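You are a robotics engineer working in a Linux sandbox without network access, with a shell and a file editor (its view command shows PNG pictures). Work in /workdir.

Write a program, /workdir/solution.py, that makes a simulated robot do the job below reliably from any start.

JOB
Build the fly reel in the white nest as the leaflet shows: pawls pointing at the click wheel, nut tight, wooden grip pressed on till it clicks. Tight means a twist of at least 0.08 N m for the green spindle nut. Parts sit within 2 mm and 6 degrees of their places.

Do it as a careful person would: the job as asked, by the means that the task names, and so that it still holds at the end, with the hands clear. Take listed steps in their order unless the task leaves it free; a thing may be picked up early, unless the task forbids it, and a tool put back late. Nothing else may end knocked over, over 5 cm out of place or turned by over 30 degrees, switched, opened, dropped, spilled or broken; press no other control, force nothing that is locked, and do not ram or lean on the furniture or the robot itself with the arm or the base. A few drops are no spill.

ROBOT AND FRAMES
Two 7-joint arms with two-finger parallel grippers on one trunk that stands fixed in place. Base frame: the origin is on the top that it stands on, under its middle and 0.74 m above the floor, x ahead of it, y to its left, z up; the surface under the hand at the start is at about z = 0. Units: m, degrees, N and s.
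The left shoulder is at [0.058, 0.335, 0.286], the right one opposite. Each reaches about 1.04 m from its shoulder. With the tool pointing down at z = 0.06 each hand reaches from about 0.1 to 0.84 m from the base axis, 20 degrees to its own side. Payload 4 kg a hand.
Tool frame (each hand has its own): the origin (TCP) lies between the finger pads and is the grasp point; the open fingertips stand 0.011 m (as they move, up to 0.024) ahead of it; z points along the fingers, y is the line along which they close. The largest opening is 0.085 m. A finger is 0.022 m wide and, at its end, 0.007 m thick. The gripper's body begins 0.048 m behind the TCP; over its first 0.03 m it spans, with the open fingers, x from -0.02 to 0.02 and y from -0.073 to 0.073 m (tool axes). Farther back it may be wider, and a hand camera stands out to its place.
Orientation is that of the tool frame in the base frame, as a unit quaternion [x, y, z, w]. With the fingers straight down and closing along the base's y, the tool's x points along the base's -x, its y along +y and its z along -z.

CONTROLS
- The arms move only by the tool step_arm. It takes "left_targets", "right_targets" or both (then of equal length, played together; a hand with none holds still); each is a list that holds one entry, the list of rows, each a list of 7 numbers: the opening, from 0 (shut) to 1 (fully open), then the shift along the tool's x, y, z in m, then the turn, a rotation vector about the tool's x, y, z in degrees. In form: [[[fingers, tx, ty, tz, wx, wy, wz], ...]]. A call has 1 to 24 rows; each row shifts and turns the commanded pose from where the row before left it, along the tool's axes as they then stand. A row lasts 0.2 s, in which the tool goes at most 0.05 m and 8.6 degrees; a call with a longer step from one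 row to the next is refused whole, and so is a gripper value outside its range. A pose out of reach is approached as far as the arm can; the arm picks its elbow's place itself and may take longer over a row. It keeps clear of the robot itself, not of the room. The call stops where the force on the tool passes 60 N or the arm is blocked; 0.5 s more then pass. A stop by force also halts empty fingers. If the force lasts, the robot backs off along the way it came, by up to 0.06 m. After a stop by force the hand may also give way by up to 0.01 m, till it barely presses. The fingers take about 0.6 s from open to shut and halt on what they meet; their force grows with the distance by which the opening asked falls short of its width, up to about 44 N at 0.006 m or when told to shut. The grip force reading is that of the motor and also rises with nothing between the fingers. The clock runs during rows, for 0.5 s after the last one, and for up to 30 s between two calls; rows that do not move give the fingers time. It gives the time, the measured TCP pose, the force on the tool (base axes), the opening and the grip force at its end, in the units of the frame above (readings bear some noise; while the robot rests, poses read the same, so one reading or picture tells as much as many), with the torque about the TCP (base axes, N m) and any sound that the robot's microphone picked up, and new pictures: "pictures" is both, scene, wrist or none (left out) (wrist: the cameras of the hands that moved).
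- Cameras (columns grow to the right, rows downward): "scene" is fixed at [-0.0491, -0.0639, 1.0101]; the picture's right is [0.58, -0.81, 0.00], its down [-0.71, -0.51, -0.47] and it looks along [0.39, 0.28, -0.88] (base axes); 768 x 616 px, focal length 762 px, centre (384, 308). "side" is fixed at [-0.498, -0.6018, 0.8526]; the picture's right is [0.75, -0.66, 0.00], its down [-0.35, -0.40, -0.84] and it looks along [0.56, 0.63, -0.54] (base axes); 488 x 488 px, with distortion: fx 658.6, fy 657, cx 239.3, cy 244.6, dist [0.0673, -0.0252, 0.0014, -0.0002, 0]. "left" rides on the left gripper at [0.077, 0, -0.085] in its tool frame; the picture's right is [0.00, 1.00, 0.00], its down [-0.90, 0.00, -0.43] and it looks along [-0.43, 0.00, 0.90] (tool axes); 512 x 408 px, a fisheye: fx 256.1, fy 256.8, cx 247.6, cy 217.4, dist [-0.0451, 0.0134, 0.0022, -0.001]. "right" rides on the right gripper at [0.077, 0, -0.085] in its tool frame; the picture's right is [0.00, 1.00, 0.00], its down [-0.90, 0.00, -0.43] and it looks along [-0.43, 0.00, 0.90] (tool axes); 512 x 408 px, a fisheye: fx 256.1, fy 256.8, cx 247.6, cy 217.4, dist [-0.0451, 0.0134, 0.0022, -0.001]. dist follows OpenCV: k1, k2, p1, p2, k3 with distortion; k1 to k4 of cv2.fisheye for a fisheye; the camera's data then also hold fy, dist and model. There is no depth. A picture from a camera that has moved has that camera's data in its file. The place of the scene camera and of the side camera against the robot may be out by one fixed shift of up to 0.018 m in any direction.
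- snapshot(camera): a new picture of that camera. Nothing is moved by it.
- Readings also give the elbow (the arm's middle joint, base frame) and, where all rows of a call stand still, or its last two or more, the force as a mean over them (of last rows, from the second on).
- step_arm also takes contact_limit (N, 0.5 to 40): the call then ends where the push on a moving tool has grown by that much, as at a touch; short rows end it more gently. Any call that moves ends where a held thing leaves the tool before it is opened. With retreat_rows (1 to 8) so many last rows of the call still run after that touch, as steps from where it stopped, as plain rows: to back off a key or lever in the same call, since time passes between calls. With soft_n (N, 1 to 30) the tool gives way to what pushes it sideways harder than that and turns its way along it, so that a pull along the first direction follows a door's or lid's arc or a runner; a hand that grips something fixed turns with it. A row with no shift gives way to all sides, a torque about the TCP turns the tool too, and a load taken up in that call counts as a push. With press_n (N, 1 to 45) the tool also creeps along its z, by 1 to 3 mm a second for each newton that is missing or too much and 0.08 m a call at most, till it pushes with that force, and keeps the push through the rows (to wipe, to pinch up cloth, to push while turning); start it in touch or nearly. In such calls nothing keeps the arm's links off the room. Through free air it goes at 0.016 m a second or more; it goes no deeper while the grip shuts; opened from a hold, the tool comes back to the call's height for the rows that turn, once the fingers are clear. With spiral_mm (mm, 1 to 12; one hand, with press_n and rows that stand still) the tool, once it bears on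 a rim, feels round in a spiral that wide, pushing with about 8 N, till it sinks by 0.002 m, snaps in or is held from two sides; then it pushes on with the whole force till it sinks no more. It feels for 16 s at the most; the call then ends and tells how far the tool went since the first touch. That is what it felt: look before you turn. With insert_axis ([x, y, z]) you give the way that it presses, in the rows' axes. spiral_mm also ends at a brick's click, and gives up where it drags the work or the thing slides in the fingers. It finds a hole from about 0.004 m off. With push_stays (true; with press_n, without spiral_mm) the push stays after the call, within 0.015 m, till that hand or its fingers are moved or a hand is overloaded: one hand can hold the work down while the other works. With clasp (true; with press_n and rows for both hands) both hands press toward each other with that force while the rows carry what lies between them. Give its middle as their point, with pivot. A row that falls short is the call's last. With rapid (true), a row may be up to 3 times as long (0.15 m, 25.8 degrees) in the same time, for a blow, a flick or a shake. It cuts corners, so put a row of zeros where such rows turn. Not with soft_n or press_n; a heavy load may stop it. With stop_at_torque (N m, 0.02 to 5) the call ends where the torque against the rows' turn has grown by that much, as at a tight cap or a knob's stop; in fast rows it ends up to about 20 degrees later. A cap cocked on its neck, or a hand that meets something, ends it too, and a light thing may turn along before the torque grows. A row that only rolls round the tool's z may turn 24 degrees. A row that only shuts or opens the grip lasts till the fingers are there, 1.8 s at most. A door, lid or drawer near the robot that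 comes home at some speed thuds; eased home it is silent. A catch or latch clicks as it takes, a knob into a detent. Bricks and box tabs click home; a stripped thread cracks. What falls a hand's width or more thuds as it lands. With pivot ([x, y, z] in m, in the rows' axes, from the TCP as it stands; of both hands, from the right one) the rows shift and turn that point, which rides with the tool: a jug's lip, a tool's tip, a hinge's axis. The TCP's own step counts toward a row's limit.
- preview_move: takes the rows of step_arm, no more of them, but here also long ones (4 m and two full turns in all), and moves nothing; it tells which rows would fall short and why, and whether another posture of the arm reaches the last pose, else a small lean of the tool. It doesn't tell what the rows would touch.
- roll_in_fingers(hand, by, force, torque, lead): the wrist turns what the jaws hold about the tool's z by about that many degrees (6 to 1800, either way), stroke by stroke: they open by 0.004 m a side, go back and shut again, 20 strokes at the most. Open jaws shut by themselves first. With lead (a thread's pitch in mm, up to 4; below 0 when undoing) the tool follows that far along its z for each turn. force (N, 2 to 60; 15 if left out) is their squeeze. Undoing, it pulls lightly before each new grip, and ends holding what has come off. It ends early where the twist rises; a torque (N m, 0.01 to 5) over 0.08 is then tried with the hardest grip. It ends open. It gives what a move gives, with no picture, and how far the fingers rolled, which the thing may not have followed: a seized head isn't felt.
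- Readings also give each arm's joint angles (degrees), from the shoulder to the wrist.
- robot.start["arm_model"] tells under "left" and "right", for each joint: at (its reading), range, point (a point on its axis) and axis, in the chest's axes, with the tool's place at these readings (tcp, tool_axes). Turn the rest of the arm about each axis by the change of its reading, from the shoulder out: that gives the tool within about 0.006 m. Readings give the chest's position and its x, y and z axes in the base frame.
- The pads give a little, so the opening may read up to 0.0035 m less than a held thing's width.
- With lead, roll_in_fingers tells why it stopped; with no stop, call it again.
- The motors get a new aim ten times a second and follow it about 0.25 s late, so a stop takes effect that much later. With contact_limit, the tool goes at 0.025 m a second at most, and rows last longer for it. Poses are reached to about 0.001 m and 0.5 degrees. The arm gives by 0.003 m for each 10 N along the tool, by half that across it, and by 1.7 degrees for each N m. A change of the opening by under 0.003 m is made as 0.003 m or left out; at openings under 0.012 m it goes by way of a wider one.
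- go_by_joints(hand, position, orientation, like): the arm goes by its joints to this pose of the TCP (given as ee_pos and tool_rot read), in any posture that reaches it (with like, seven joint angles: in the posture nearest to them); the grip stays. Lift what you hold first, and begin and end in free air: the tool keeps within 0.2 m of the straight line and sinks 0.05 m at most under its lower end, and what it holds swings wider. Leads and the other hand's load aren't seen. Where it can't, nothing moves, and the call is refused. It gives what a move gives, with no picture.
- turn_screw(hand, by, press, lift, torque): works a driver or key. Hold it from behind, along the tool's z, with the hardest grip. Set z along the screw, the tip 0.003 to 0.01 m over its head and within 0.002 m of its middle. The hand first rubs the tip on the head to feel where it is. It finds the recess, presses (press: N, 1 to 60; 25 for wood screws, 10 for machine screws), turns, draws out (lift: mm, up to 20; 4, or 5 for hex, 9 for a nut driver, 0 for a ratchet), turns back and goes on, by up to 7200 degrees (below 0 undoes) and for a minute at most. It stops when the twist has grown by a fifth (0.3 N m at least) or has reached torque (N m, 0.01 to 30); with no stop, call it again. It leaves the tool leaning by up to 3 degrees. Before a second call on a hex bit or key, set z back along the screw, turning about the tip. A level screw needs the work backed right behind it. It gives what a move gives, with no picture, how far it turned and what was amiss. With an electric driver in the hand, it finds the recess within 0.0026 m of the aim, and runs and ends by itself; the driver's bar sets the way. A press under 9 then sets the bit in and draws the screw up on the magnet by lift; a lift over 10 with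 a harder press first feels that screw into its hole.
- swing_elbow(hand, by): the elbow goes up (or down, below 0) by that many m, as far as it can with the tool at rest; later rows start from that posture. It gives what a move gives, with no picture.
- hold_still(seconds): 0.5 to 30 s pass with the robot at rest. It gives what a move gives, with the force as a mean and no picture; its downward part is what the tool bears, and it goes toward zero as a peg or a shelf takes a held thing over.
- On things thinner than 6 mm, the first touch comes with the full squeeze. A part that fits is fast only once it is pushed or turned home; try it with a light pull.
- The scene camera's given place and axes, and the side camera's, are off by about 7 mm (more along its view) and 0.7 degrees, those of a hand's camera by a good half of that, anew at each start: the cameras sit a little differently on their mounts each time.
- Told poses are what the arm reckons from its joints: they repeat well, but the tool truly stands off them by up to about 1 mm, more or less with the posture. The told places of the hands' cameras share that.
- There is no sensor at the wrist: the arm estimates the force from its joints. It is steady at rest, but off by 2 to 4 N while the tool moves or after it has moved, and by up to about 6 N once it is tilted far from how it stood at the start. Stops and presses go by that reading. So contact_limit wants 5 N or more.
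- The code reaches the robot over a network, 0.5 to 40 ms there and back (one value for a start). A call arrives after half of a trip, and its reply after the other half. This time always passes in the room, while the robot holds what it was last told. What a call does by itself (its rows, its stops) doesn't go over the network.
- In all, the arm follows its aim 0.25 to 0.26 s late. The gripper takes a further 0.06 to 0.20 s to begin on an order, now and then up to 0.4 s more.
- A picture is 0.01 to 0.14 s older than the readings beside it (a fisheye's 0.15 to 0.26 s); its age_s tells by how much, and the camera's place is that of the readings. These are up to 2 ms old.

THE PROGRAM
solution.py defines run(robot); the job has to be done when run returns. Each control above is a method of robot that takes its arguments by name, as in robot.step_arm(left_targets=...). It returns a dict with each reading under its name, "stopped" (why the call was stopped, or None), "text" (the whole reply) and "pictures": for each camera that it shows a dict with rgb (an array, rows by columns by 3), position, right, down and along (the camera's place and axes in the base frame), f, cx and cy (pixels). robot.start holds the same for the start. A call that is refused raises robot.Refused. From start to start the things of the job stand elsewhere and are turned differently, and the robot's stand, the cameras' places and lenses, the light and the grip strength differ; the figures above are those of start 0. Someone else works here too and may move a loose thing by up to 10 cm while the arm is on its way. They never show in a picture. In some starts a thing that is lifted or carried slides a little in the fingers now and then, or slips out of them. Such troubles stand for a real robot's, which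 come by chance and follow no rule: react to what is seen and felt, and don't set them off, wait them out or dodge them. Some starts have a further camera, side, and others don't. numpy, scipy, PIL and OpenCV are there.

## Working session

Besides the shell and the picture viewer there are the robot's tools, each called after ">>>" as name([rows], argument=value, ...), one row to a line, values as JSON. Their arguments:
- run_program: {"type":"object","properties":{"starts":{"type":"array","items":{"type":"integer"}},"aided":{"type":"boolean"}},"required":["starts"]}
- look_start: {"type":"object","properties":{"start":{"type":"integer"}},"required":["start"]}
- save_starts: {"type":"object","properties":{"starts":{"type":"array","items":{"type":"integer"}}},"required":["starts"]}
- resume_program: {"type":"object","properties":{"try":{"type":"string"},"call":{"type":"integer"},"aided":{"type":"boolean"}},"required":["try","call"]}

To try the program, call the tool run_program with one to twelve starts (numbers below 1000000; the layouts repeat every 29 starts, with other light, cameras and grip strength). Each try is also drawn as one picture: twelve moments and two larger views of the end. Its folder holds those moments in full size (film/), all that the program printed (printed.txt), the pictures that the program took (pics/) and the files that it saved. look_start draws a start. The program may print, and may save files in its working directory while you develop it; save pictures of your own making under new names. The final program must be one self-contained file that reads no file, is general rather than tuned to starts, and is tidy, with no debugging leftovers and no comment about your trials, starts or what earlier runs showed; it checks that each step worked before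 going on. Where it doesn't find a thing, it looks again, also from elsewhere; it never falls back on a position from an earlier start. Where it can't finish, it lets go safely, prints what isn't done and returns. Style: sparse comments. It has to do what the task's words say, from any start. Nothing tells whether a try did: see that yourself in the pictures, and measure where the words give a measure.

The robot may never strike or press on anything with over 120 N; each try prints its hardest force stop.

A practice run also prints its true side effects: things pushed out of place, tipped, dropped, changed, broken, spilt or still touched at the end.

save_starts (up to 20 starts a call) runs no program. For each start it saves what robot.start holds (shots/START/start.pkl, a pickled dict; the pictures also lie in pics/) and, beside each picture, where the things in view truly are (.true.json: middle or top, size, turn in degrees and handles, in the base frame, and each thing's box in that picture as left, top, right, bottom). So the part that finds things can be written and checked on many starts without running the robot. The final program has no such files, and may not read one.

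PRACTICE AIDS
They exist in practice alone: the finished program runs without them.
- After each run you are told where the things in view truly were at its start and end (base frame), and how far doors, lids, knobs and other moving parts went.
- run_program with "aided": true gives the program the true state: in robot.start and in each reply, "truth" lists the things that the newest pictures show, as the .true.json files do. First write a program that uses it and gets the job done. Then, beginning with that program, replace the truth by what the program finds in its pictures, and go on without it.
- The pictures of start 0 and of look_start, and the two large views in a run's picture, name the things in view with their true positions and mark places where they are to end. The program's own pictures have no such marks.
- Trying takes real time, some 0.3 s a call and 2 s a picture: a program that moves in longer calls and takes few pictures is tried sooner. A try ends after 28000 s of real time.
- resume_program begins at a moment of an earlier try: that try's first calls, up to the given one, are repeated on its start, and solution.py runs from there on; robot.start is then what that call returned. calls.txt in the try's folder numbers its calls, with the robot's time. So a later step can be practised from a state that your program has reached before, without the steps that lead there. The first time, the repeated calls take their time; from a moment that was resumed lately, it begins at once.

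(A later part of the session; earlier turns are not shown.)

```bash
cd /workdir && sed -n 520,660p src/d_job.py; cat src/dev_keep.py; cat ed.py
```

```text
            print('  regrip', (arm.pose.p - pick.p) * 1000, bool(arm.reply['stopped']), arm.force, arm.width)  # dev
            if arm.pose.p[2] < pick.p[2] + 0.0015:
                arm.jaws(0.0)
                arm.move(pawl.pose @ placed([0, 0, 0], -turn) @ hold.pose, rest=1, loaded=True)
                arm.jaws(hold.opening)
            view = self.step_back(arm, 0.095 - arm.aim.p[2])
            self.locate(frame, view)
            turn = self.inspect(pawl, frame, place, view)[1]
        return turn

    def check_pawls(self):
        """A part that fell may have struck the pawls; the spool is about to cover them."""
        frame = self.built[0]
        for pawl in self.built[2:4]:
            view = self.look_over(self.arms[1], frame.pose.p, 0.12, azimuths=(0, 180, 30, -30))
            if view:
                self.locate(frame, view)
                place = min(PINNED[PAWL], key=lambda place: flat((frame.pose @ place).p - pawl.pose.p))
                pawl.pose = polish(PAWL, view, fit(PAWL, [view], frame.pose @ place, 0.003, 180)[0])
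                print('  pawl', wrap(pawl.pose.yaw - (frame.pose @ place).yaw))  # dev
                if abs(self.aim_pawl(pawl, place, wrap(pawl.pose.yaw - (frame.pose @ place).yaw))) > 6:
                    raise Trouble('a pawl no longer points at the click wheel')

    def put_nut(self, part):
        spool, below = self.built[-1], STACK[9]
        place = self.bring(part, spool, any_turn(UP * (NUT_START - below)), SPINDLE_TOP - below + 0.006)
        arm, view = self.grasp.arm, self.grasp.arm.view()
        self.grasp.held = view.hand.inv() @ polish(NUT, view, view.hand @ self.grasp.held)
        on_thread, turned = spool.pose @ place @ self.grasp.held.inv(), 0.0
        # If it took the thread in a firm grip, it would jolt the reel and swing the pawls.
        self.settle(arm, raised(on_thread, 0.0032), spool)
        print('  settled', (arm.pose.p - on_thread.p) * 1000); keep(arm.view(), 'release', NUT, arm.pose @ self.grasp.held); was = (arm.pose @ self.grasp.held).p  # dev
        self.let_go()
        if self.inspect(part, spool, place, arm.look(on_thread))[0] > 0.003:
            self.lose(part, 'it fell off the spindle')
        print('  snapped by', (part.pose.p - was) @ arm.pose.R * 1000); start = arm.pose.p[2]  # dev
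        arm.move(Pose(at_height(spool.pose.p, on_thread.p[2]), on_thread.R))
        for _ in range(4):
            arm.follow(self.robot.roll_in_fingers(hand=arm.side, by=1080, force=15, torque=0.15, lead=0.9))
            arm.opening = arm.width
            turned += arm.reply.get('fingers rolled', 0)
            print('  rolled', extras(arm.reply), round((start - arm.pose.p[2]) * 1000, 1))  # dev
            if arm.reply['stopped']:
                break
        tight = 'twist' in str(arm.reply['stopped'])
        arm.jaws(part.kind.width + 0.01)
        view = self.step_back(arm)
        self.locate(spool, view)
        if self.inspect(part, spool, placed(UP * (NUT_SEAT - below)), view)[0] > 0.006:
            self.lose(part, 'it fell off the spindle')
        if not tight or turned < 1200:
            raise Trouble('the nut did not run down tight')

    def put_grip(self, part):
        spool = self.built[-2]
        place, high = self.thread(part, spool, any_turn(GRIP_PIN + UP * GRIP_SEAT), GRIP_PIN_TOP)
        arm = self.grasp.arm
        self.let_go()
        top = (spool.pose @ place).p[2] + GRIP_LENGTH
        self.poise(arm, top + high, 0.0)
        arm.press(top, lambda missing, gain, push: 'snap' in arm.heard and gain < MM and push > 8)
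        for _ in range(3):
            view = self.step_back(arm, 0.03)
            self.locate(spool, view)
            if self.inspect(part, spool, place, view)[0] > 0.004:
                self.lose(part, 'it is not on its pin')
            if 'snap' not in arm.heard:
                raise Trouble('the grip did not click')
            turn = wrap(self.built[0].pose.yaw + SPOOL_TURN - spool.pose.yaw)
            print('  spool off', turn)  # dev
            if abs(turn) < 1.6:
                break
            self.drag_round(arm, spool.pose @ (place.p + UP * GRIP_LENGTH), spool.pose.p, turn)

    def step(self, needed):
        kind = needed[0]
        if not any(part.kind.name == kind.name for part in self.parts):
            self.survey(needed)
        part = min((part for part in self.parts if part.kind.name == kind.name), key=lambda part: flat(part.pose.p - self.nest.p))
        if len(part.failed) > 3 or len(part.haunts) > 3:
            self.mirages += [part] + [old for old in part.haunts if flat(old.pose.p - part.pose.p) > 0.02]
            self.lose(part, 'it could not be gripped', False)
        if part.kind in (LYING_PAWL, LYING_SPRING):
            self.tip_over(part)
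        if part.kind.righting:
            self.stand_up(part)
        if kind is SPOOL and self.fallen:
            self.check_pawls()
        steps = {FRAME: self.put_frame, PAWL: self.put_on_pin, SPRING: self.put_on_pin, NUT: self.put_nut, GRIP: self.put_grip}
        steps.get(kind, self.put_on_spindle)(part)
        self.parts.remove(part)
        self.built.append(part)

    def build(self):
        self.seek_nest()
        while len(self.built) < len(ORDER):
            needed = ORDER[len(self.built):]
            for _ in range(16):
                try:
                    dump_job(self, needed[0].name)  # dev
                    if self.grasp:
                        self.set_aside()
                    self.step(needed)
                    break
                except Again as why:
                    print(f'The {needed[0].name} once more: {why}.')
            else:
                raise Trouble(f'the {needed[0].name} could not be fitted')

    def withdraw(self):
        """Frees the hands and takes them away from the work."""
        if self.grasp:
            try:
                self.set_aside()
            except Again as why:
                print(f'While putting the part down: {why}.')
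        for arm in self.arms:
            self.park(arm)


def run(robot):
    robot = Counted(robot)  # dev
    job = Job(robot)
    if load_job(job): job.seek_nest = lambda: None  # dev
    try:
        job.build()
        print('The fly reel is built.')
    except (Trouble, robot.Refused) as trouble:
        print(f'Not done: {trouble}. Still to fit:', ', '.join(kind.name for kind in ORDER[len(job.built):]))
    finally:  # dev
        dev_end()  # dev
    job.withdraw()


import pickle, base64, zlib
np.set_printoptions(precision=2, suppress=True, linewidth=200)
KEPT, STATES = [], []
RESUME = None
def keep(v, tag, kind, pose):
    d = dict(v.__dict__); d['gains'] = np.ones(3); d['rgb'] = np.clip(v.rgb, 0, 255).astype(np.uint8)
    for k in ('told', 'pose', 'hand'): d[k] = (d[k].p, d[k].R)
    KEPT.append((tag, [n for n, k in globals().items() if k is kind][0], (pose.p, pose.R), d))
class Counted:
    def __init__(self, robot): self.r, self.n, self.start = robot, 0, robot.start
    def __getattr__(self, name):
        f = getattr(self.r, name)
        if name == 'Refused': return f
        def call(**k):
            self.n += 1
            return f(**k)
        return call
import io
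def dump_job(job, label):
    class P(pickle.Pickler):
        def persistent_id(self, o):
            if isinstance(o, Counted): return 'robot'
            if isinstance(o, Kind) or isinstance(o, type) and o.__module__ == __name__:
                return [n for n, k in globals().items() if k is o][0]
            if isinstance(o, dict) and 'time_s' in o: return 'reply'
            if isinstance(o, View): return 'none'
    b = io.BytesIO(); P(b).dump({k: v for k, v in job.__dict__.items() if k != 'seek_nest'})
    STATES.append((label, job.robot.n, b.getvalue()))
    print('== state', len(STATES) - 1, label, 'call', job.robot.n)
def load_job(job):
    if not RESUME: return False
    class U(pickle.Unpickler):
        def persistent_load(self, n):
            return {'robot': job.robot, 'reply': job.robot.start, 'none': None}[n] if n in ('robot', 'reply', 'none') else globals()[n]
    job.robot.n = RESUME[0]
    old = U(io.BytesIO(zlib.decompress(base64.b64decode(RESUME[1])))).load()
    for new_arm, old_arm in zip(job.arms, old['arms']):
        for k, v in new_arm.__dict__.items(): old_arm.__dict__.setdefault(k, v)
    job.__dict__.update(old)
    for part in job.parts: part.__dict__.setdefault('stops', [])
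    return True
def dev_end():
    pickle.dump(KEPT, open('kept.pkl', 'wb')); pickle.dump(STATES, open('states.pkl', 'wb'))
def extras(reply):
    return {k: v for k, v in reply.items() if v is not None and not k.startswith(('truth', 'time_s', 'left_', 'chest', 'text', 'pictures', 'right_', 'right joints', 'left joints', 'stopped in'))}
import builtins
LOG = []
def print(*a):
    t = ' '.join(map(str, a)); LOG.append(t)
    if t.startswith(('The ', 'Not ', 'While')) and not t.endswith(('stood up first.',)): builtins.print(t)
_end = dev_end
def dev_end():
    _end(); open('log.txt', 'w').write('\n'.join(LOG) + '\n')
def verdict():
    T = next((d['truth'] for *_, d in KEPT[::-1] if d.get('truth')), None)
    F = [t for t in T or [] if t['name'] == 'fly reel frame']
    if not F: return
    F = F[0]; fp = placed(at_height(F['centre'], 0) - 0.008 * toward(F['yaw'] + 90), F['yaw'] + 90)
    want = {'bronze click wheel': [(0, 0, 15.3)], 'red pawl': [(0, 21.2, 14), (0, -21.2, 14)], 'pawl spring': [(4, 31.2, 14), (-4, -31.2, 14)],
            'small spool bearing': [(0, 0, 23), (0, 0, 45)], 'brass bearing spacer': [(0, 0, 34)], 'fly reel spool': [(0, 0, 41)],
            'green spindle nut': [(0, 0, 66)], 'wooden grip': [(0, -38.2, 61.3)]}
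    out, n = [], 0
    for t in T:
        if t['name'] in want:
            n += 1
            d = min(np.linalg.norm(fp.inv() @ t['centre'] * 1000 - w) for w in want[t['name']])
            yaw = abs(wrap(2 * (t['yaw'] - F['yaw'])) / 2) if 'pawl' in t['name'] else abs(wrap(t['yaw'] - F['yaw'])) if t['name'] == 'fly reel spool' else 0
            if d > 1.6 or yaw > 3.5 or t['tilt'] > 3: out.append((t['name'], round(d, 1), yaw, t['tilt']))
    print('The verdict:', n, 'seen; frame z', F['centre'][2], 'tilt', F['tilt'], 'odd:', out)
_end2 = dev_end
def dev_end():
    verdict(); _end2()
def sub(path, *pairs):
    s = open(path).read()
    for a, b in zip(pairs[::2], pairs[1::2]):
        assert s.count(a) == 1, (s.count(a), a)
        s = s.replace(a, b)
    open(path, 'w').write(s)
def between(path, a, b, new):
    s = open(path).read()
    assert s.count(a) == 1, (s.count(a), a)
    i = s.index(a); j = s.index(b, i + len(a))
    open(path, 'w').write(s[:i] + new + s[j:])
A, B, C, D = ('src/%s.py' % n for n in ('a_core', 'b_parts', 'c_cell', 'd_job'))
```

```bash
cd /workdir && cat src/a_core.py
```

```text
"""Builds the fly reel in the white nest, in the leaflet's order."""
import itertools
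import math
from dataclasses import dataclass, field, replace

import cv2
import numpy as np
from scipy.optimize import least_squares
from scipy.spatial import cKDTree
from scipy.spatial.transform import Rotation

MM = 0.001
UP = np.array([0.0, 0.0, 1.0])

# Nest axes: x towards the frame's foot, y to the left. Sizes in m.
SCREWS = np.array([[60, 58, 6.4], [60, -58, 6.4], [-60, -58, 6.4], [-60, 58, 6.4]]) * MM
PEGS = np.array([[51.6, 10.6], [51.6, -10.6], [-16.6, 52.8], [-16.6, -52.8], [-57, 0]]) * MM
PLATE_TOP = 6 * MM
SEAT = np.array([-2.4 * MM, 0, PLATE_TOP])
TRAVEL_Z = 0.105
WRIST = 0.31  # behind the TCP
STIFFNESS = 2000.0  # of the arm along the tool, in N/m
SAG = 0.11 * MM  # how far the hand gives outwards for each N that it pushes down


class Trouble(Exception):
    """A step that cannot be finished."""


    """A part is not where or as it should be; the step starts over."""


def wrap(deg):
    return (deg + 180.0) % 360.0 - 180.0


def heading(v):
    return math.degrees(math.atan2(v[1], v[0]))


def toward(deg):
    return np.array([math.cos(math.radians(deg)), math.sin(math.radians(deg)), 0.0])


def rot_z(deg):
    c, s, _ = toward(deg)
    return np.array([[c, -s, 0], [s, c, 0], [0, 0, 1.0]])


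def rot_y(deg):
    c, s, _ = toward(deg)
    return np.array([[c, 0, s], [0, 1.0, 0], [-s, 0, c]])


def flat(v):
    return float(np.hypot(v[0], v[1]))


def at_height(p, z):
    return np.array([p[0], p[1], z])


@dataclass
class Pose:
    p: np.ndarray
    R: np.ndarray

    def __matmul__(self, other):
        if isinstance(other, Pose):
            return Pose(self.p + self.R @ other.p, self.R @ other.R)
        return np.asarray(other, float) @ self.R.T + self.p

    def inv(self):
        return Pose(-self.R.T @ self.p, self.R.T)

    def shifted(self, d):
        return Pose(self.p + d, self.R)

    @property
    def yaw(self):
        return heading(self.R[:, 0])


def placed(p, yaw=0.0):
    return Pose(np.array(p, float), rot_z(yaw))


def raised(pose, by):
    return pose.shifted(UP * by)


def hand_pose(p, az, lean=0.0, roll=0.0):
    """Fingers down, the camera on the side az; a lean above 0 lowers the camera."""
    turn = rot_z(az - 90) @ rot_y(roll) @ rot_z(90) @ rot_y(lean)
    return Pose(np.array(p, float), turn @ np.diag([1.0, -1.0, -1.0]))


def hand_angles(pose):
    x, y, z = -pose.R[2]
    return np.r_[heading(pose.R[:, 1]) + 90.0, np.degrees([math.atan2(x, z), math.asin(y)])]


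def nudged(pose, six):
    return pose @ Pose(np.asarray(six[:3]), Rotation.from_rotvec(six[3:]).as_matrix())


def tip_reach(width):
    """How far the fingertips stand ahead of the TCP."""
    return float(np.interp(width, [0, 0.017, 0.03, 0.051, 0.085], [0.0242, 0.0242, 0.0235, 0.0209, 0.0113]))


class View:
    """A picture of a hand's fisheye camera."""

    def __init__(self, picture, fix, gains):
        axes = np.array([picture['right'], picture['down'], picture['along']], float).T
        self.told = Pose(np.array(picture['position'], float), Rotation.from_matrix(axes).as_matrix())
        self.pose = nudged(self.told, fix)
        self.rgb = picture['rgb'].astype(np.float32) * np.float32(gains)
        self.f = np.array([picture['f'], picture.get('fy', picture['f'])])
        self.c = np.array([picture['cx'], picture['cy']])
        self.k = np.r_[np.asarray(picture['dist'], float)[3::-1], 1.0]

    def project(self, points, pose=None):
        pose = pose or self.pose
        q = (np.asarray(points, float) - pose.p) @ pose.R
        r = np.hypot(q[..., 0], q[..., 1]) + 1e-12
        t = np.arctan2(r, q[..., 2])
        return q[..., :2] * (t * np.polyval(self.k, t * t) / r)[..., None] * self.f + self.c

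    def sees(self, points, edge=6):
        uv = self.project(points)
        h, w = self.rgb.shape[:2]
        inside = (uv[..., 0] > edge) & (uv[..., 0] < w - edge) & (uv[..., 1] > edge) & (uv[..., 1] < h - edge)
        return inside & (np.linalg.norm((uv - self.c) / self.f, axis=-1) < 0.97)

    def sample(self, points, image=None):
        uv = self.project(points).astype(np.float32)
        image = self.rgb if image is None else image
        grid = uv.reshape(-1, uv.shape[-2], 2)
        out = cv2.remap(image, grid[..., 0], grid[..., 1], cv2.INTER_LINEAR, borderMode=cv2.BORDER_REPLICATE)
        return out.reshape(uv.shape[:-1] + image.shape[2:])


def plan_grid(centre, half, step):
    g = np.arange(-round(half / step), round(half / step) + 1) * step
    x, y = np.meshgrid(g, g)
    return np.stack([x, y, np.zeros_like(x)], -1) + centre


def disc(radius):
    return cv2.getStructuringElement(cv2.MORPH_ELLIPSE, (2 * radius + 1, 2 * radius + 1))


class Arm:
    def __init__(self, robot, side):
        self.robot, self.side = robot, side
        self.sign = 1.0 if side == 'left' else -1.0
        self.shoulder = np.array(robot.start['chest position']) + robot.start['arm_model'][side]['point'][1]
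        self.fix = np.zeros(6)
        self.gains = np.ones(3)
        self.mounts = []
        self.opening = 0.085
        self.parked = False
        self.nest = None
        self.heard = ''
        self.read(robot.start)
        self.aim, self.steady = self.pose, 0

    def read(self, reply):
        self.reply = reply
        self.pose = Pose(np.array(reply[self.side + '_ee_pos']),
                         Rotation.from_quat(reply[self.side + '_tool_rot']).as_matrix())
        self.width = reply[self.side + '_grip_width']
        self.force = np.array(reply[self.side + '_wrist_force'])
        self.joints = reply[self.side + '_joint angles']
        self.heard += str(reply.get('heard') or '')

    def slack(self, pose):
        """How far the wrist is from the nearest and the farthest that the elbow allows."""
        stretch = np.linalg.norm(pose @ [0, 0, -WRIST] - self.shoulder)
        return min(stretch - 0.243, 0.722 - stretch)

    def twist(self, pose):
        """The camera's side against the arm's direction; the wrist cannot go round through 180."""
        return wrap(hand_angles(pose)[0] - heading(pose.p - self.shoulder))

    def rows(self, poses, step=0.045, turn=8.0, start=None):
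        rows, last = [], start or self.aim
        for goal in poses:
            p, angles = last.p, hand_angles(last)
            change = wrap(hand_angles(goal) - angles)
            sweep = np.linalg.norm(change) * (1 + (abs(angles[2]) + abs(change[2])) / 100)
            n = max(1, math.ceil(max(np.linalg.norm(goal.p - p) / step, sweep / turn)))
            for k in np.arange(1, n + 1) / n:
                pose = hand_pose(p + k * (goal.p - p), *(angles + k * change))
                d = last.inv() @ pose
                rows.append([min(1.0, self.opening / 0.085), *d.p, *Rotation.from_matrix(d.R).as_rotvec(degrees=True)])
                last = pose
        return [[float(v) for v in row] for row in rows]

    def can_follow(self, poses):
        rows = self.rows(poses, step=0.15, turn=45.0)
        if len(rows) > 24:
            rows = self.rows(poses, step=0.5, turn=90.0)
        text = self.robot.preview_move(**{self.side + '_targets': [rows]})['text']
        if 'short' in text: print('   preview', len(rows), text[:260])  # dev
        return 'short' not in text

    def move(self, *poses, step=0.045, rest=0, look=False, loaded=False, **options):
        """Goes through the poses; tells whether the hand got there."""
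        rows = self.rows(poses, step) + [[min(1.0, self.opening / 0.085)] + [0.0] * 6] * max(rest, 2 * look)
        goal = poses[-1] if poses else self.aim
        self.parked = False
        for i in range(0, len(rows), 24):
            if look and i + 24 >= len(rows):
                options['pictures'] = 'wrist'
            self.read(self.robot.step_arm(**{self.side + '_targets': [rows[i:i + 24]]}, **options))
            short = self.reply['stopped'] or 'out of reach' in self.reply['text']
            if short:
                break
        miss = goal.inv() @ self.pose
        there = not short and np.linalg.norm(miss.p) < 0.007 and np.trace(miss.R) > 2.997
        if short and 'contact_limit' in options:
            self.aim, self.steady = Pose(at_height(goal.p, self.pose.p[2]), goal.R), min(self.steady, 2)
        elif not short and (loaded or 'contact_limit' in options):
            self.aim = goal
        elif there:
            # The commanded pose is only reckoned; the readings pull that reckoning into line.
            self.steady += 1
            share = max(1 / (self.steady + 1), 0.15) * (np.linalg.norm(self.force) < 4 or self.steady < 3)
            self.aim = nudged(goal, share * np.r_[miss.p, Rotation.from_matrix(miss.R).as_rotvec()])
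        else:
            print('   SHORT', goal.p * 1000, np.round(hand_angles(goal)), self.pose.p * 1000, np.round(hand_angles(self.pose)), self.force, self.joints, extras(self.reply))  # dev
            self.follow()
        return there

    def follow(self, reply=None):
        """Takes the measured pose as the commanded one, after a move that the robot led itself."""
        self.read(reply or self.reply)
        self.aim, self.steady = self.pose, 0

    @property
    def wrist_over(self):
        return self.joints[5] < 0 or abs(self.joints[4]) > 120

    @property
    def cramped(self):
        return self.wrist_over or self.joints[1] < 5 or abs(self.joints[2]) > 70

    def unwind(self, pose):
        """Goes by the joints to a pose in free air, with the elbow upright."""
        outward = heading(pose.p - self.shoulder)
        upright = [-self.sign * outward, 20, 0, 85, 0, 75, -self.sign * self.twist(pose)]
        stages = [(pose, upright)]
        if self.wrist_over:
            # The wrist comes back over only while the hand is nearly in line with the forearm.
            level = Pose(pose.p, rot_z(outward) @ rot_y(-45) @ rot_z(-outward) @ pose.R)
            stages[:0] = [(level, list(self.joints)), (level, upright)]
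        for goal, like in stages:
            try:
                self.follow(self.robot.go_by_joints(hand=self.side, position=goal.p.tolist(), like=like,
                                                    orientation=Rotation.from_matrix(goal.R).as_quat().tolist()))
            except self.robot.Refused:
                print(f'The {self.side} arm keeps its posture.')
            print('   unwound', self.joints)  # dev

    def feel_round(self):
        """Lets the held part search for its hole with a light push."""
        self.follow(self.robot.step_arm(**{self.side + '_targets': [[[0.0] * 7] * 3]}, press_n=8, spiral_mm=3))
        print('   spiral', extras(self.reply), self.force)  # dev
        for _ in range(3):
            if self.force[2] > 3:
                self.move(raised(self.aim, self.force[2] / STIFFNESS), rest=1)
                self.follow()

    def view(self):
        picture = (self.reply.get('pictures') or {}).get(self.side)
        if picture is None or self.reply['stopped']:
            self.move(rest=1)
            picture = self.robot.snapshot(camera=self.side)['pictures'][self.side]
        view = View(picture, self.fix, self.gains)
        view.truth = self.reply.get('truth')  # dev
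        mount = view.told.inv() @ self.pose
        self.mounts.append(np.r_[mount.p, Rotation.from_matrix(mount.R).as_rotvec()])
        view.hand = nudged(view.told, np.median(self.mounts, axis=0))
        return view

    def look(self, *poses, **options):
        self.move(*poses, look=True, **options)
        return self.view()

    def jaws(self, opening, look=False):
        self.opening = opening
        self.move(rest=6, look=look)

    def spread(self, gap):
        """Sets the fingertips for pushing. Asked a little wider, the jaws stay put and do not readjust as a load splays them."""
        self.jaws(gap)
        self.opening = self.width + 0.0014 if gap else 0.0

    def ease(self):
        """Takes back the part of the last push that the hand could not follow."""
        if self.pose.p[2] > self.aim.p[2] + MM:
            self.move(Pose(at_height(self.aim.p, self.pose.p[2]), self.aim.R))

    def press(self, top, enough):
        """Pushes straight down in steps, the fingertips towards the height top; gives how far above it they last bore."""
        start, idle, gap, seat = self.aim, self.force[2], self.width, top + tip_reach(self.width)
        inward = toward(heading(self.shoulder - start.p))
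        push, gain, missing = 0.0, math.inf, self.pose.p[2] - seat
        while push < 50 and missing > -0.004 and self.aim.p[2] > seat - 0.04 and not enough(missing, gain, push):
            step = min(0.004, (54 - push) / STIFFNESS)
            lean = SAG * (push + 0.5 * step * STIFFNESS) * inward
            self.move(Pose(at_height(start.p + lean, self.aim.p[2] - step), start.R), rest=1, loaded=True)
            print('    push', round(self.force[2] - idle, 1), round((self.pose.p[2] - seat) * 1000, 1), (self.pose.p - start.p)[:2] * 1000, self.force[:2], round(self.width * 1000, 1), self.heard)  # dev
            if self.reply['stopped'] or self.width > gap + 0.0035:
                break
            push, gain, missing = self.force[2] - idle, seat + missing - self.pose.p[2], self.pose.p[2] - seat
        self.move(Pose(at_height(start.p, self.pose.p[2]), start.R), step=0.008, loaded=True)
        return missing

    def turning(self, start, goal, fresh):
        """Poses that turn the hand on the spot to the goal's orientation, the way the wrist can go."""
        now = self.twist(start)
        if fresh:
            guess = -self.sign * self.joints[6] / 0.8
            now = guess + wrap(now - guess)
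        (az0, lean0, _), (_, lean1, _) = hand_angles(start), hand_angles(goal)
        drift = wrap(heading(goal.p - self.shoulder) - heading(start.p - self.shoulder))
        swing = self.twist(goal) + drift - now
        if abs(now + wrap(swing) - drift) < 190:
            swing = min(swing, wrap(swing), key=abs)
        n = max(1, math.ceil(abs(swing) / 90))
        return [hand_pose(start.p, az0 + swing * k / n, lean0 + (lean1 - lean0) * k / n) for k in range(1, n + 1)]


def screw_spots(view, points):
    """Where the picture shows the nest's dark screw heads near these points."""
    grey = view.rgb.mean(2)
    dark = (grey < 0.55 * cv2.morphologyEx(grey, cv2.MORPH_CLOSE, disc(11))).astype(np.uint8)
    _, labels, stats, centres = cv2.connectedComponentsWithStats(dark)
    rows, columns = np.indices(grey.shape)
    found = {}
    for j, point in enumerate(points):
        scale = view.f[0] / np.linalg.norm(point - view.pose.p)
        if not view.sees(point, 12):
            continue
        off = np.linalg.norm(centres - view.project(point), axis=1)
        area = stats[:, 4] / (math.pi * (0.004 * scale) ** 2)
        off[(area < 0.3) | (area > 1.7)] = 1e9
        if off.min() > 0.02 * scale:
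            continue
        core = (labels == off.argmin()).astype(np.uint8)
        patch = cv2.dilate(core, disc(2))
        around = grey[cv2.dilate(patch, disc(1)) > patch]
        if around.min() > 0.65 * np.median(around):
            light, low = 0.9 * np.median(around), 1.2 * np.percentile(grey[core > 0], 30)
            weight = np.clip((light - grey) / (light - low), 0, 1) * patch
            found[j] = np.array([(weight * columns).sum(), (weight * rows).sum()]) / weight.sum()
    return found


def find_nest(view):
    grid = plan_grid(at_height(view.pose.p, SCREWS[0, 2]), 0.42, 0.0015)
    grey = view.sample(grid).mean(2) * view.sees(grid)
    light = cv2.morphologyEx(grey, cv2.MORPH_CLOSE, disc(6))
    dark = (grey < 0.62 * light) & (light > 0.7 * np.percentile(grey, 95))
    _, _, stats, centres = cv2.connectedComponentsWithStats(dark.astype(np.uint8))
    spots = [grid[0, 0] + np.r_[c * 0.0015, 0] for c, s in zip(centres, stats) if 8 < s[4] < 70 and max(s[2:4]) < 14]
    if len(spots) < 3:
        return None
    spots = np.array(spots)
    inner = plan_grid(UP * PLATE_TOP, 0.045, 0.005)
    best = (0, None)
    for a, b in itertools.permutations(spots, 2):
        if abs(flat(a - b) - 0.118) > 0.009:
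            continue
        yaw = heading(a - b) - 90
        nest = placed(at_height((a + b) / 2 - 0.06 * toward(yaw), 0), yaw)
        hits = (np.linalg.norm((nest @ SCREWS)[:, None] - spots, axis=2).min(1) < 0.008).sum()
        face = view.sample(nest @ inner).mean(2)
        if hits < 3 or np.percentile(face, 20) < 0.8 * np.median(face):
            continue
        score = hits + np.median(face) / 100
        if score > best[0]:
            best = (score, nest)
    return best[1]


def peg_shade(views, nest):
    """How much darker the plate is where this pose of the nest has its pegs."""
    feet = np.c_[PEGS, np.full(len(PEGS), PLATE_TOP + 2 * MM)][:, None] + plan_grid(0, 0.002, 0.001).reshape(-1, 3)
    shade = []
    for view in views:
        grey = view.rgb.mean(2)
        ratio = grey / (cv2.morphologyEx(grey, cv2.MORPH_CLOSE, disc(14)) + 1)
        shade.append(1 - view.sample(nest @ feet, ratio).mean(1))
    return np.median(shade, axis=0).mean()


def fit_mount(views, nest):
    """The camera's true seat on the hand and the nest's pose, from the screws in several pictures."""
    def misses(x, seen):
        screws = placed(at_height(x[6:8], 0), x[8]) @ SCREWS
        out = [v.project(screws[j], nudged(v.told, x[:6])) - uv for v, spots in seen for j, uv in spots.items()]
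        return np.r_[np.ravel(out), x[:3] * 40, x[3:6] * 20]

    x = np.r_[np.zeros(6), nest.p[:2], nest.yaw]
    for _ in range(2):
        for view in views:
            view.pose = nudged(view.told, x[:6])
        seen = [(v, screw_spots(v, placed(at_height(x[6:8], 0), x[8]) @ SCREWS)) for v in views]
        if sum(len(spots) >= 3 for _, spots in seen) < 3:
            return None
        fit = least_squares(misses, x, args=(seen,), loss='soft_l1', f_scale=0.5, x_scale=[MM] * 8 + [0.1])
        x = fit.x
    return x[:6], placed(at_height(x[6:8], 0), x[8]), float(np.percentile(np.abs(fit.fun), 80))
```

```bash
cd /workdir && cat src/b_parts.py
```

```text
def ring(radius, *heights, at=(0, 0), n=32):
    """Circles round an upright axis; sizes in mm."""
    circle = np.array([toward(360 * k / n) for k in range(n)]) * radius + [*at, 0]
    return np.vstack([circle + UP * z for z in heights]) * MM


def block(xs, ys, zs):
    return np.array(list(itertools.product(xs, ys, zs))) * MM


def twice(cloud):
    return [cloud, cloud * [-1, -1, 1]]


@dataclass(eq=False)
class Kind:
    """A part: convex pieces, each with the colour mix in which it stands out, and how it is held."""
    name: str
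    pieces: list
    radius: float = 0.0
    top: float = 0.0
    tint: tuple = None
    width: float = 0.0
    hold_z: float = 0.0
    hold_x: float = 0.0
    hold_y: float = 0.0
    hold_back: float = 0.0  # along the fingers' width, away from x
    sides: tuple = tuple(range(0, 360, 15))
    turns: bool = False
    bulk: np.ndarray = None
    least: float = 0.3
    handicap: float = 0.0  # by how much it has to fit better than the part as it was laid out
    sharp: list = None  # the pieces whose edges tell the pose best
    laid: Pose = field(default_factory=lambda: placed([0, 0, 0]))  # the upright part's axes
    righting: tuple = None  # the hand's lean and shift, the turn, and the kind that this makes of it

    def __post_init__(self):
        self.points = np.vstack([cloud for cloud, _ in self.pieces])
        if self.bulk is None:
            self.bulk = self.points[::3]
        self.extent = float(np.linalg.norm(self.bulk[:, :2], axis=1).max())


GREY = np.ones(3) / 120
GREEN = np.array([-0.5, 1, -0.5]) / 30
BRONZE = np.array([1, 0, -1]) / 55
BRASS = np.array([0.5, 0.5, -1]) / 35
RED = np.array([1, -2, 1]) / 55
LIT_RED = np.array([1, -0.9, 0.3]) / 55
BLUE = np.array([0.6, -1.6, 1]) / 30
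BROWN = np.array([1, -1, 0]) / 25 - GREY / 2
STEEL = np.array([1, -0.4, 0]) / 50

# Part axes: z up through the hole, x towards the foot, tip, blade, pin or wide end.
FLOOR = 4 * MM
PAWL_PIN = np.array([0, -23.2, 0]) * MM
SPRING_POST = np.array([-22.3, -31.2, 0]) * MM
GRIP_PIN = np.array([38.2, 0, 0]) * MM
GRIP_LENGTH = 25 * MM
PIN_TIPS = [np.vstack([ring(r, z, at=at, n=12), ring(0.7, z + 1.1, at=at, n=12)]) for at, r, z in (
    (PAWL_PIN[:2] / MM, 1.85, 12), (SPRING_POST[:2] / MM, 1.85, 12), ((15.9, -28), 1.2, 10.4), ((15.9, -34.3), 1.2, 10.4))]
PAWL_TOP = np.vstack([ring(6, 8), block([10.3], [0], [8])])
NUT_BODY = np.vstack([ring(7.5, 0), ring(10.8, 2.5, 11.3), ring(5, 13.7)])
GRIP_HALVES = [ring(6.15, 0, 13), np.vstack([ring(6.15, 13), ring(7.6, 22), ring(6, 24.3), ring(2, 25)])]
HALF_TURN = placed([0, 0, 0], 180)
UPSIDE_DOWN = Pose(UP * 14.6 * MM, rot_y(180))
LAID = Pose(np.array([-12.5, 0, 6.1]) * MM, rot_y(86))

WEIGHT = ring(5.2, 25.2, 30, at=-GRIP_PIN[:2] / MM)
PIN = ring(2, 31, 39, at=GRIP_PIN[:2] / MM, n=12)

FRAME = Kind('frame', [(ring(50, 0, 10, n=72), GREEN), (ring(48.1, 9.8, n=72), -GREY), (ring(6.5, 4.1), STEEL),
                       (block([51, 62], [-5.5, 5.5], [0, 30]), GREEN)]
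             + [(pin, STEEL) for tip in PIN_TIPS for pin in twice(tip)],
             0.05, 0.01, (-0.54, 0.27), width=0.008, hold_z=0.033, turns=True, least=0.25,
             bulk=np.vstack([ring(50, 10, n=60), ring(2, 20, 40, 60, n=4), block([52], [-5, 5], [30]),
                             block([66], range(-35, 36, 7), [20, 38])] + [p[::4] for t in PIN_TIPS for p in twice(t)]))
WHEEL = Kind('click wheel', [(ring(11.4, 0, 7), BRONZE), (ring(11.4, 7), BRONZE), (ring(4.15, 7), -BRONZE)],
             0.012, 0.007, (0.33, 0.41), width=0.023, hold_z=0.0018)
PAWL = Kind('pawl', [(np.vstack([PAWL_TOP, PAWL_TOP * [1, 1, 0]]), RED), (PAWL_TOP, RED), (ring(2.2, 8), -RED)],
            0.006, 0.008, (0.8, 0.08), width=0.012, hold_z=0.0045, hold_back=0.004, sides=(165, 180, 150, -25), turns=True,
            sharp=[(np.vstack([PAWL_TOP, block([10.6], [0], [8])]), LIT_RED)])
SPRING = Kind('spring', [(ring(5.5, 0, 8), BLUE - GREY / 3), (ring(5.5, 8), BLUE), (ring(2.3, 8), -GREY),
                         (block([6, 42], [-0.8, 0.8], [0, 8]), BLUE - GREY / 3)],
              0.0055, 0.008, (-0.21, -0.38), width=0.011, hold_z=0.0045, sides=(0, 15, -15), turns=True,
              bulk=np.vstack([ring(5.5, 8, n=10), block(range(6, 43, 6), [0], [8])]))
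BEARING = Kind('bearing', [(ring(7.9, 8), GREY), (ring(4.1, 8), -GREY)],
               0.008, 0.008, (0.04, 0.05), width=0.016, hold_z=0.0018, least=0.5)
SPACER = Kind('spacer', [(ring(7, 0, 14), BRASS), (ring(7, 14), GREY), (ring(4.2, 14), -GREY)],
              0.007, 0.014, (0.12, 0.44), width=0.0136, hold_z=0.003, least=0.4)
SPOOL = Kind('spool', [(ring(49, 25.2, n=72), GREY), (ring(4.5, 35.2), -GREY), (WEIGHT, BRASS),
                       (ring(5, 25.2, 27.4, at=GRIP_PIN[:2] / MM), BRASS)]
             + [(ring(3.5, 25.5, at=26 * toward(a)[:2], n=12), BRONZE - GREY) for a in range(15, 360, 30)],
             0.049, 0.025, width=0.023, hold_z=0.027, turns=True, least=0.4,
             bulk=np.vstack([ring(49, 12, 25, n=48), ring(11, 34, n=8), WEIGHT[::4], PIN[::3]]))
NUT = Kind('nut', [(NUT_BODY, GREEN - GREY / 3), (ring(10.8, 11.3), GREEN)],
           0.011, 0.012, (-0.56, 0.29), width=0.0215, hold_z=0.003, sharp=[(NUT_BODY, GREEN)])
GRIP = Kind('grip', [(half, BROWN) for half in GRIP_HALVES], 0.0077, 0.02, (0.33, 0.17), width=0.015, hold_z=0.012)
LYING_GRIP = Kind('grip', [(LAID @ half, BROWN) for half in GRIP_HALVES], 0.007, 0.008, GRIP.tint, width=0.015,
                  hold_z=0.0012, hold_x=0.0095, sides=(180, 165, 195), turns=True, righting=(-55, 0.0, 86, GRIP))
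SCREW = Kind('screw', [(ring(4, 0), -GREY)], 0.005)
RUSTY = Kind('rusty bearing', [(ring(11, 0, 11), BROWN), (ring(4, 11), -GREY)], 0.011, 0.011)


def on_its_side(kind, pieces, roll=0.0):
    """The kind as it may lie after a fall, x along its hole. Turned most of the way, it drops back on its foot."""
    laid = Pose(np.array([-kind.top / 2, 0, kind.width / 2]), rot_y(90) @ rot_z(roll))
    pieces = [(laid @ cloud, mix) for cloud, mix in pieces]
    across = np.vstack([cloud for cloud, _ in pieces])[:, 1]
    return Kind(kind.name, pieces, (kind.top + kind.width) / 4, 0.7 * kind.width, kind.tint, width=np.ptp(across),
                hold_y=(across.min() + across.max()) / 2, hold_z=0.0013, sides=(0,), turns=True,
                handicap=0.11 if kind is NUT else 0.04, laid=laid, righting=(0, 0.012 - kind.top / 2, 60, kind))


BY_ITS_FACES = dict(width=0.008, hold_y=0.0, hold_z=0.002, sides=(90, 270), righting=None)
LYING_WHEEL = on_its_side(WHEEL, WHEEL.pieces[:1])
LYING_PAWL = replace(on_its_side(PAWL, PAWL.pieces[:1], 54.4), **BY_ITS_FACES)
LYING_SPRING = replace(on_its_side(SPRING, SPRING.pieces[::3], 83.6), **BY_ITS_FACES,
                       bulk=np.vstack([block([-4, 0, 4], [-5, 0], [11]), block([-4, 0, 4], range(6, 43, 6), [4])]))
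LYING_BEARING = on_its_side(BEARING, [(ring(8, 0, 8), GREY)])
LYING_SPACER = replace(on_its_side(SPACER, SPACER.pieces[:1]), tint=(0.2, 0.72))
LYING_NUT = on_its_side(NUT, NUT.pieces[:1])
UPTURNED_NUT = replace(NUT, pieces=[(UPSIDE_DOWN @ NUT_BODY, GREEN - GREY / 3), (ring(10.8, 12.1), GREEN)],
                       hold_z=0.004, handicap=0.04, laid=UPSIDE_DOWN, righting=(20, 0.005, 80, LYING_NUT))
FALLEN = [LYING_WHEEL, LYING_PAWL, LYING_SPRING, LYING_BEARING, LYING_SPACER, LYING_NUT, UPTURNED_NUT]
ALIKE_BOTH_WAYS = [SPOOL, LYING_WHEEL, LYING_BEARING, LYING_SPACER]
AS_LAID_OUT = {kind.name: kind for kind in (FRAME, WHEEL, PAWL, SPRING, BEARING, SPACER, SPOOL, NUT, LYING_GRIP)}


class Outline:
    """The edges that a part at this pose would have in a picture."""

    def __init__(self, pieces, view, pose):
        points, normals, mixes = [], [], []
        for cloud, mix in pieces:
            corners = view.project(pose @ cloud).astype(np.float32)
            loop = cv2.convexHull(corners, returnPoints=False)[:, 0]
            loop = np.r_[loop, loop[0]]
            sides = np.diff(corners[loop], axis=0)
            lengths = np.linalg.norm(sides, axis=1) + 1e-9
            ends = np.cumsum(lengths)
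            stops = np.linspace(0, ends[-1], int(np.clip(ends[-1] / 1.5, 8, 120)), endpoint=False)
            i = np.searchsorted(ends, stops, side='right')
            rest = ((ends[i] - stops) / lengths[i])[:, None]
            points.append(rest * cloud[loop[i]] + (1 - rest) * cloud[loop[i + 1]])
            normals.append(sides[i, ::-1] * [1, -1] / lengths[i, None])
            mixes.append(np.tile(mix, (len(stops), 1)))
        points = np.vstack(points)
        self.view, self.normals, self.mixes = view, np.vstack(normals), np.vstack(mixes)
        self.uv = view.project(pose @ points)
        self.seen = view.sees(pose @ points, 3)
        moves = [*np.eye(3), np.cross(UP, points) * math.radians(1)]
        self.slopes = np.stack([(view.project(pose @ (points + 1e-4 * d)) - self.uv) / 1e-4 for d in moves])

    def shade(self, uv):
        rgb = cv2.remap(self.view.rgb, uv.astype(np.float32), None, cv2.INTER_LINEAR, borderMode=cv2.BORDER_REPLICATE)
        return (rgb * self.mixes).sum(-1)

    def support(self, moves, gap=1.0):
        """For each move (x, y, z, turn), how well the picture bears out each edge point."""
        uv = self.uv + np.tensordot(moves, self.slopes, 1)
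        return np.tanh(self.shade(uv - gap * self.normals) - self.shade(uv + gap * self.normals)) * self.seen


def fit(kind, views, pose, span=0.003, swing=0.0, backlit=False):
    """The pose near the given one whose outline fits the pictures best, and its score (1 at most)."""
    def best_move(start, moves, gap):
        outlines = [Outline(kind.pieces, view, start) for view in views]
        support = np.hstack([outline.support(moves, gap) for outline in outlines])
        score = (np.maximum(support, -0.5 * support) if backlit else support).mean(1)
        move = moves[score.argmax()]
        return float(score.max()), start @ placed(move[:3], move[3])

    pixel = min(np.linalg.norm(view.pose.p - pose.p) / view.f[0] for view in views)
    step = min(1.5 * pixel, span)
    turn = min(12.0, math.degrees(2 * step / max(np.abs(cloud[:, :2]).max() for cloud, _ in kind.pieces)))
    shifts = plan_grid(0, span, step).reshape(-1, 3)
    moves = np.c_[shifts, np.zeros(len(shifts))]
    count = math.ceil(swing / turn) if kind.turns else 0
    score, pose = max((best_move(pose @ placed([0, 0, 0], k * turn), moves, 1.6) for k in range(-count, count + 1)),
                      key=lambda found: found[0])
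    five = np.linspace(-1, 1, 5)
    moves = np.array(list(itertools.product(five * step, five * step, [0], five * turn if kind.turns else [0])))
    for scale in (1, 0.4, 0.15):
        score, pose = best_move(pose, moves * scale, 1.0)
    return pose, score


def polish(kind, view, pose):
    """Sets a fitted outline on the picture's edges to a fraction of a pixel."""
    steps = np.linspace(-2.5, 2.5, 11)
    for _ in range(3):
        outline = Outline(kind.sharp or kind.pieces, view, pose)
        shades = outline.shade(outline.uv + steps[:, None, None] * outline.normals)
        edges = np.maximum(shades[:-1] - shades[1:], 1e-6) ** 2
        offsets = (steps[1:] - 0.25) @ edges / edges.sum(0)
        trust = np.sqrt(np.minimum(edges.sum(0) / np.percentile(edges.sum(0), 60), 1))
        slopes = np.c_[(outline.slopes[[0, 1, 3]] * outline.normals).sum(-1).T, np.ones(len(trust))]
        x, y, turn, _ = least_squares(lambda move: trust * (slopes @ move - offsets), np.zeros(4),
                                      loss='soft_l1', f_scale=0.3, x_scale=[MM, MM, 1, 1]).x
        pose = pose @ placed([x, y, 0], turn)
    return pose


def unturned(pose, expected):
    """The fingers shade a pawl too much to tell small turns."""
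    return Pose(pose.p, expected.R) if abs(wrap(pose.yaw - expected.yaw)) < 8 else pose


def tints(rgb):
    return -np.diff(np.log(rgb + 8), axis=-1)


def peaks(image, least, apart):
    tops = (image > least) & (image >= cv2.dilate(image, disc(apart)))
    centres = cv2.connectedComponentsWithStats(tops.astype(np.uint8))[3][1:]
    return sorted(np.round(centres[:, ::-1]).astype(int).tolist(), key=lambda at: -image[tuple(at)])


def band(image, inner, outer):
    """The mean of the image over a ring round each pixel."""
    r = np.linalg.norm(plan_grid(0, math.ceil(outer), 1), axis=2)
    kernel = np.float32((r >= inner) & (r <= outer))
    return cv2.filter2D(np.float32(image), -1, kernel / kernel.sum())


def spot(kind, view, centre, half):
    """Places round the centre where the picture has this part's colour and size."""
    grid = plan_grid(at_height(centre, centre[2] + kind.top), half, MM)
    rgb = view.sample(grid)
    tint, r = tints(rgb), kind.radius / MM
    if kind is BEARING:
        grey = np.log(rgb.mean(2) + 8)
        face = band(grey, 5, 7)
        likeness = np.minimum(face - band(grey, 0, 2.5), 5 * (face - band(grey, 9, 11)) + 0.2)
        likeness *= 2 * (band(np.linalg.norm(tint - kind.tint, axis=2), 5, 7) < 0.13)
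    elif kind is LYING_BEARING:
        grey = np.log(rgb.mean(2) + 8)
        likeness = 1.5 * (band(grey, 0, 4) - band(grey, 11, 14)) * (band(np.linalg.norm(tint - kind.tint, axis=2), 0, 4) < 0.13)
    elif kind is SPOOL:
        holes = tint.sum(2) > 0.42
        likeness = 4 * (band(holes, 24, 28) - band(holes, 30, 35) - band(holes, 14, 21))
    else:
        alike = np.linalg.norm(tint - kind.tint, axis=2) < 0.05 + 0.27 * np.linalg.norm(kind.tint)
        likeness = band(alike, 0, r) - band(alike, r + 5, r + 8)
    return [grid[i, j] - UP * kind.top for i, j in peaks(likeness * view.sees(grid), 0.35, max(8, round(r)))[:12]]


def pin_side(view, pose):
    """The spool's pose, turned half round if x points to the counterweight, whose top is of one even shade."""
    face = plan_grid(0, 3.3 * MM, 0.6 * MM).reshape(-1, 3)
    faces = face[np.linalg.norm(face, axis=1) < 3.4 * MM] + plan_grid(UP * 0.03, 0.8 * MM, 0.8 * MM).reshape(-1, 1, 3)
    unevenness = []
    for side in (GRIP_PIN, -GRIP_PIN):
        rgb = view.sample(pose @ (faces + side))
        brass = (tints(rgb)[..., 1] > 0.25).mean(1) > 0.5
        unevenness.append(np.log(rgb[..., :2].mean(2) + 8).std(1)[brass].min(initial=0.03))
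    return pose @ HALF_TURN if unevenness[0] < unevenness[1] else pose


@dataclass(eq=False)
class Part:
    kind: Kind
    pose: Pose
    score: float = 0.0
    failed: list = field(default_factory=list)  # hand poses that did not get it
    haunts: list = field(default_factory=list)  # sightings that a closer look did not bear out
    stops: list = field(default_factory=list)  # where it has been set down
    slides: int = 0
    slant: np.ndarray = 0.0  # of the line in which it was sighted, for each m of height


def hole_shade(view, foot):
    """How light the middle of the nut's underside is against the collar round it."""
    shifts = plan_grid(0, 1.6 * MM, 0.8 * MM).reshape(-1, 1, 3)
    hole, collar = (view.sample(foot @ (ring(r, 0, n=16) + shifts))[..., 1] + 5 for r in (1.3, 5.5))
    return float((hole.mean(1) / np.percentile(collar, 25, axis=1)).min())


def way_round(nut, view):
    """The nut as sighted or end for end, by whether its hole shows."""
    kind = {NUT: UPTURNED_NUT, UPTURNED_NUT: NUT}.get(nut.kind, nut.kind)
    other = Part(kind, *fit(kind, [view], nut.pose @ HALF_TURN, 0.003, 12))
    facing, averted = sorted((nut, other), key=lambda way: ((way.pose @ way.kind.laid).inv() @ view.pose.p)[2])
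    return facing if hole_shade(view, facing.pose @ facing.kind.laid) < 0.7 else averted


def eye_end(spring, view):
    """The lying spring as sighted or end for end, by which way its blade is of one even shade."""
    kind = spring.kind
    ways = [Part(kind, *fit(kind, [view], pose, 0.007, 6))
            for pose in (spring.pose, spring.pose @ placed([0, 36 * MM, 0], 180))]
    blade = kind.laid @ block(range(16, 40), [0], [2.5, 4, 5.5]).reshape(-1, 3, 3)
    return min(ways, key=lambda way: np.abs(np.diff(np.log(view.sample(way.pose @ blade).mean((1, 2)) + 8))).sum())


def identify(kind, view, p, fallen=()):
    """Fits a part of this kind, turned any way, to a spot of the picture; fallen are other ways it may lie."""
    if kind is SPOOL:
        centred = fit(kind, [view], placed(p), 0.004, 15)[0]
        pose = max((centred @ placed([0, 0, 0], a) for a in range(0, 180, 30)),
                   key=lambda turned: Outline(kind.pieces, view, turned).support(np.zeros((1, 4))).mean())
        return Part(kind, *fit(kind, [view], pin_side(view, pose), 0.002))
    if kind is FRAME:
        rivals = [Part(kind, *fit(kind, [view], fit(kind, [view], placed(p), 0.012)[0], 0.002, 180))]
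    else:
        rivals = [Part(kind, *fit(kind, [view], placed(p), 0.007, 180))]
    if kind in (FRAME, LYING_GRIP):
        rivals.append(Part(kind, *fit(kind, [view], rivals[0].pose @ HALF_TURN, 0.002, 10)))
    if kind is LYING_GRIP:
        away = at_height(p - view.pose.p, 0) / (view.pose.p[2] - p[2])
        rivals += [Part(rival, *fit(rival, [view], placed(p - lift * away), 0.006))
                   for rival, lift in ((GRIP, 0.005), (RUSTY, 0.0))]
    rivals += [Part(rival, *fit(rival, [view], placed(p), 0.007, 180)) for rival in fallen]
    best = max(rivals, key=lambda rival: rival.score - rival.kind.handicap)
    if kind is NUT and fallen:
        return way_round(best, view)
    return eye_end(best, view) if best.kind is LYING_SPRING else best


def perch(part, views):
    """The part's pose, raised along its line of sight to where the pictures agree; it may have landed on something."""
    def agreement(z):
        scores = sorted(fit(part.kind, [view], part.pose.shifted(z * part.slant), 0.0005)[1] for view in views)
        return np.mean(scores[-4:]) - 0.03 * (z > 0)

    return part.pose.shifted(max([0.0, *np.arange(0.003, 0.016, 0.0015)], key=agreement) * part.slant)


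def overlap(a, b):
    """Whether a takes up b's place or stands in the line in which b was sighted."""
    higher = a.pose.p[2] + a.kind.top - b.pose.p[2] - b.kind.top
    return (flat(a.pose.p - b.pose.p) < a.kind.radius + b.kind.radius - 0.003
            or flat(a.pose.p - b.pose.p - higher * b.slant) < a.kind.radius
            or np.linalg.norm((a.pose @ a.kind.bulk - b.pose.p)[:, :2], axis=1).min() < b.kind.radius - 0.001)
```

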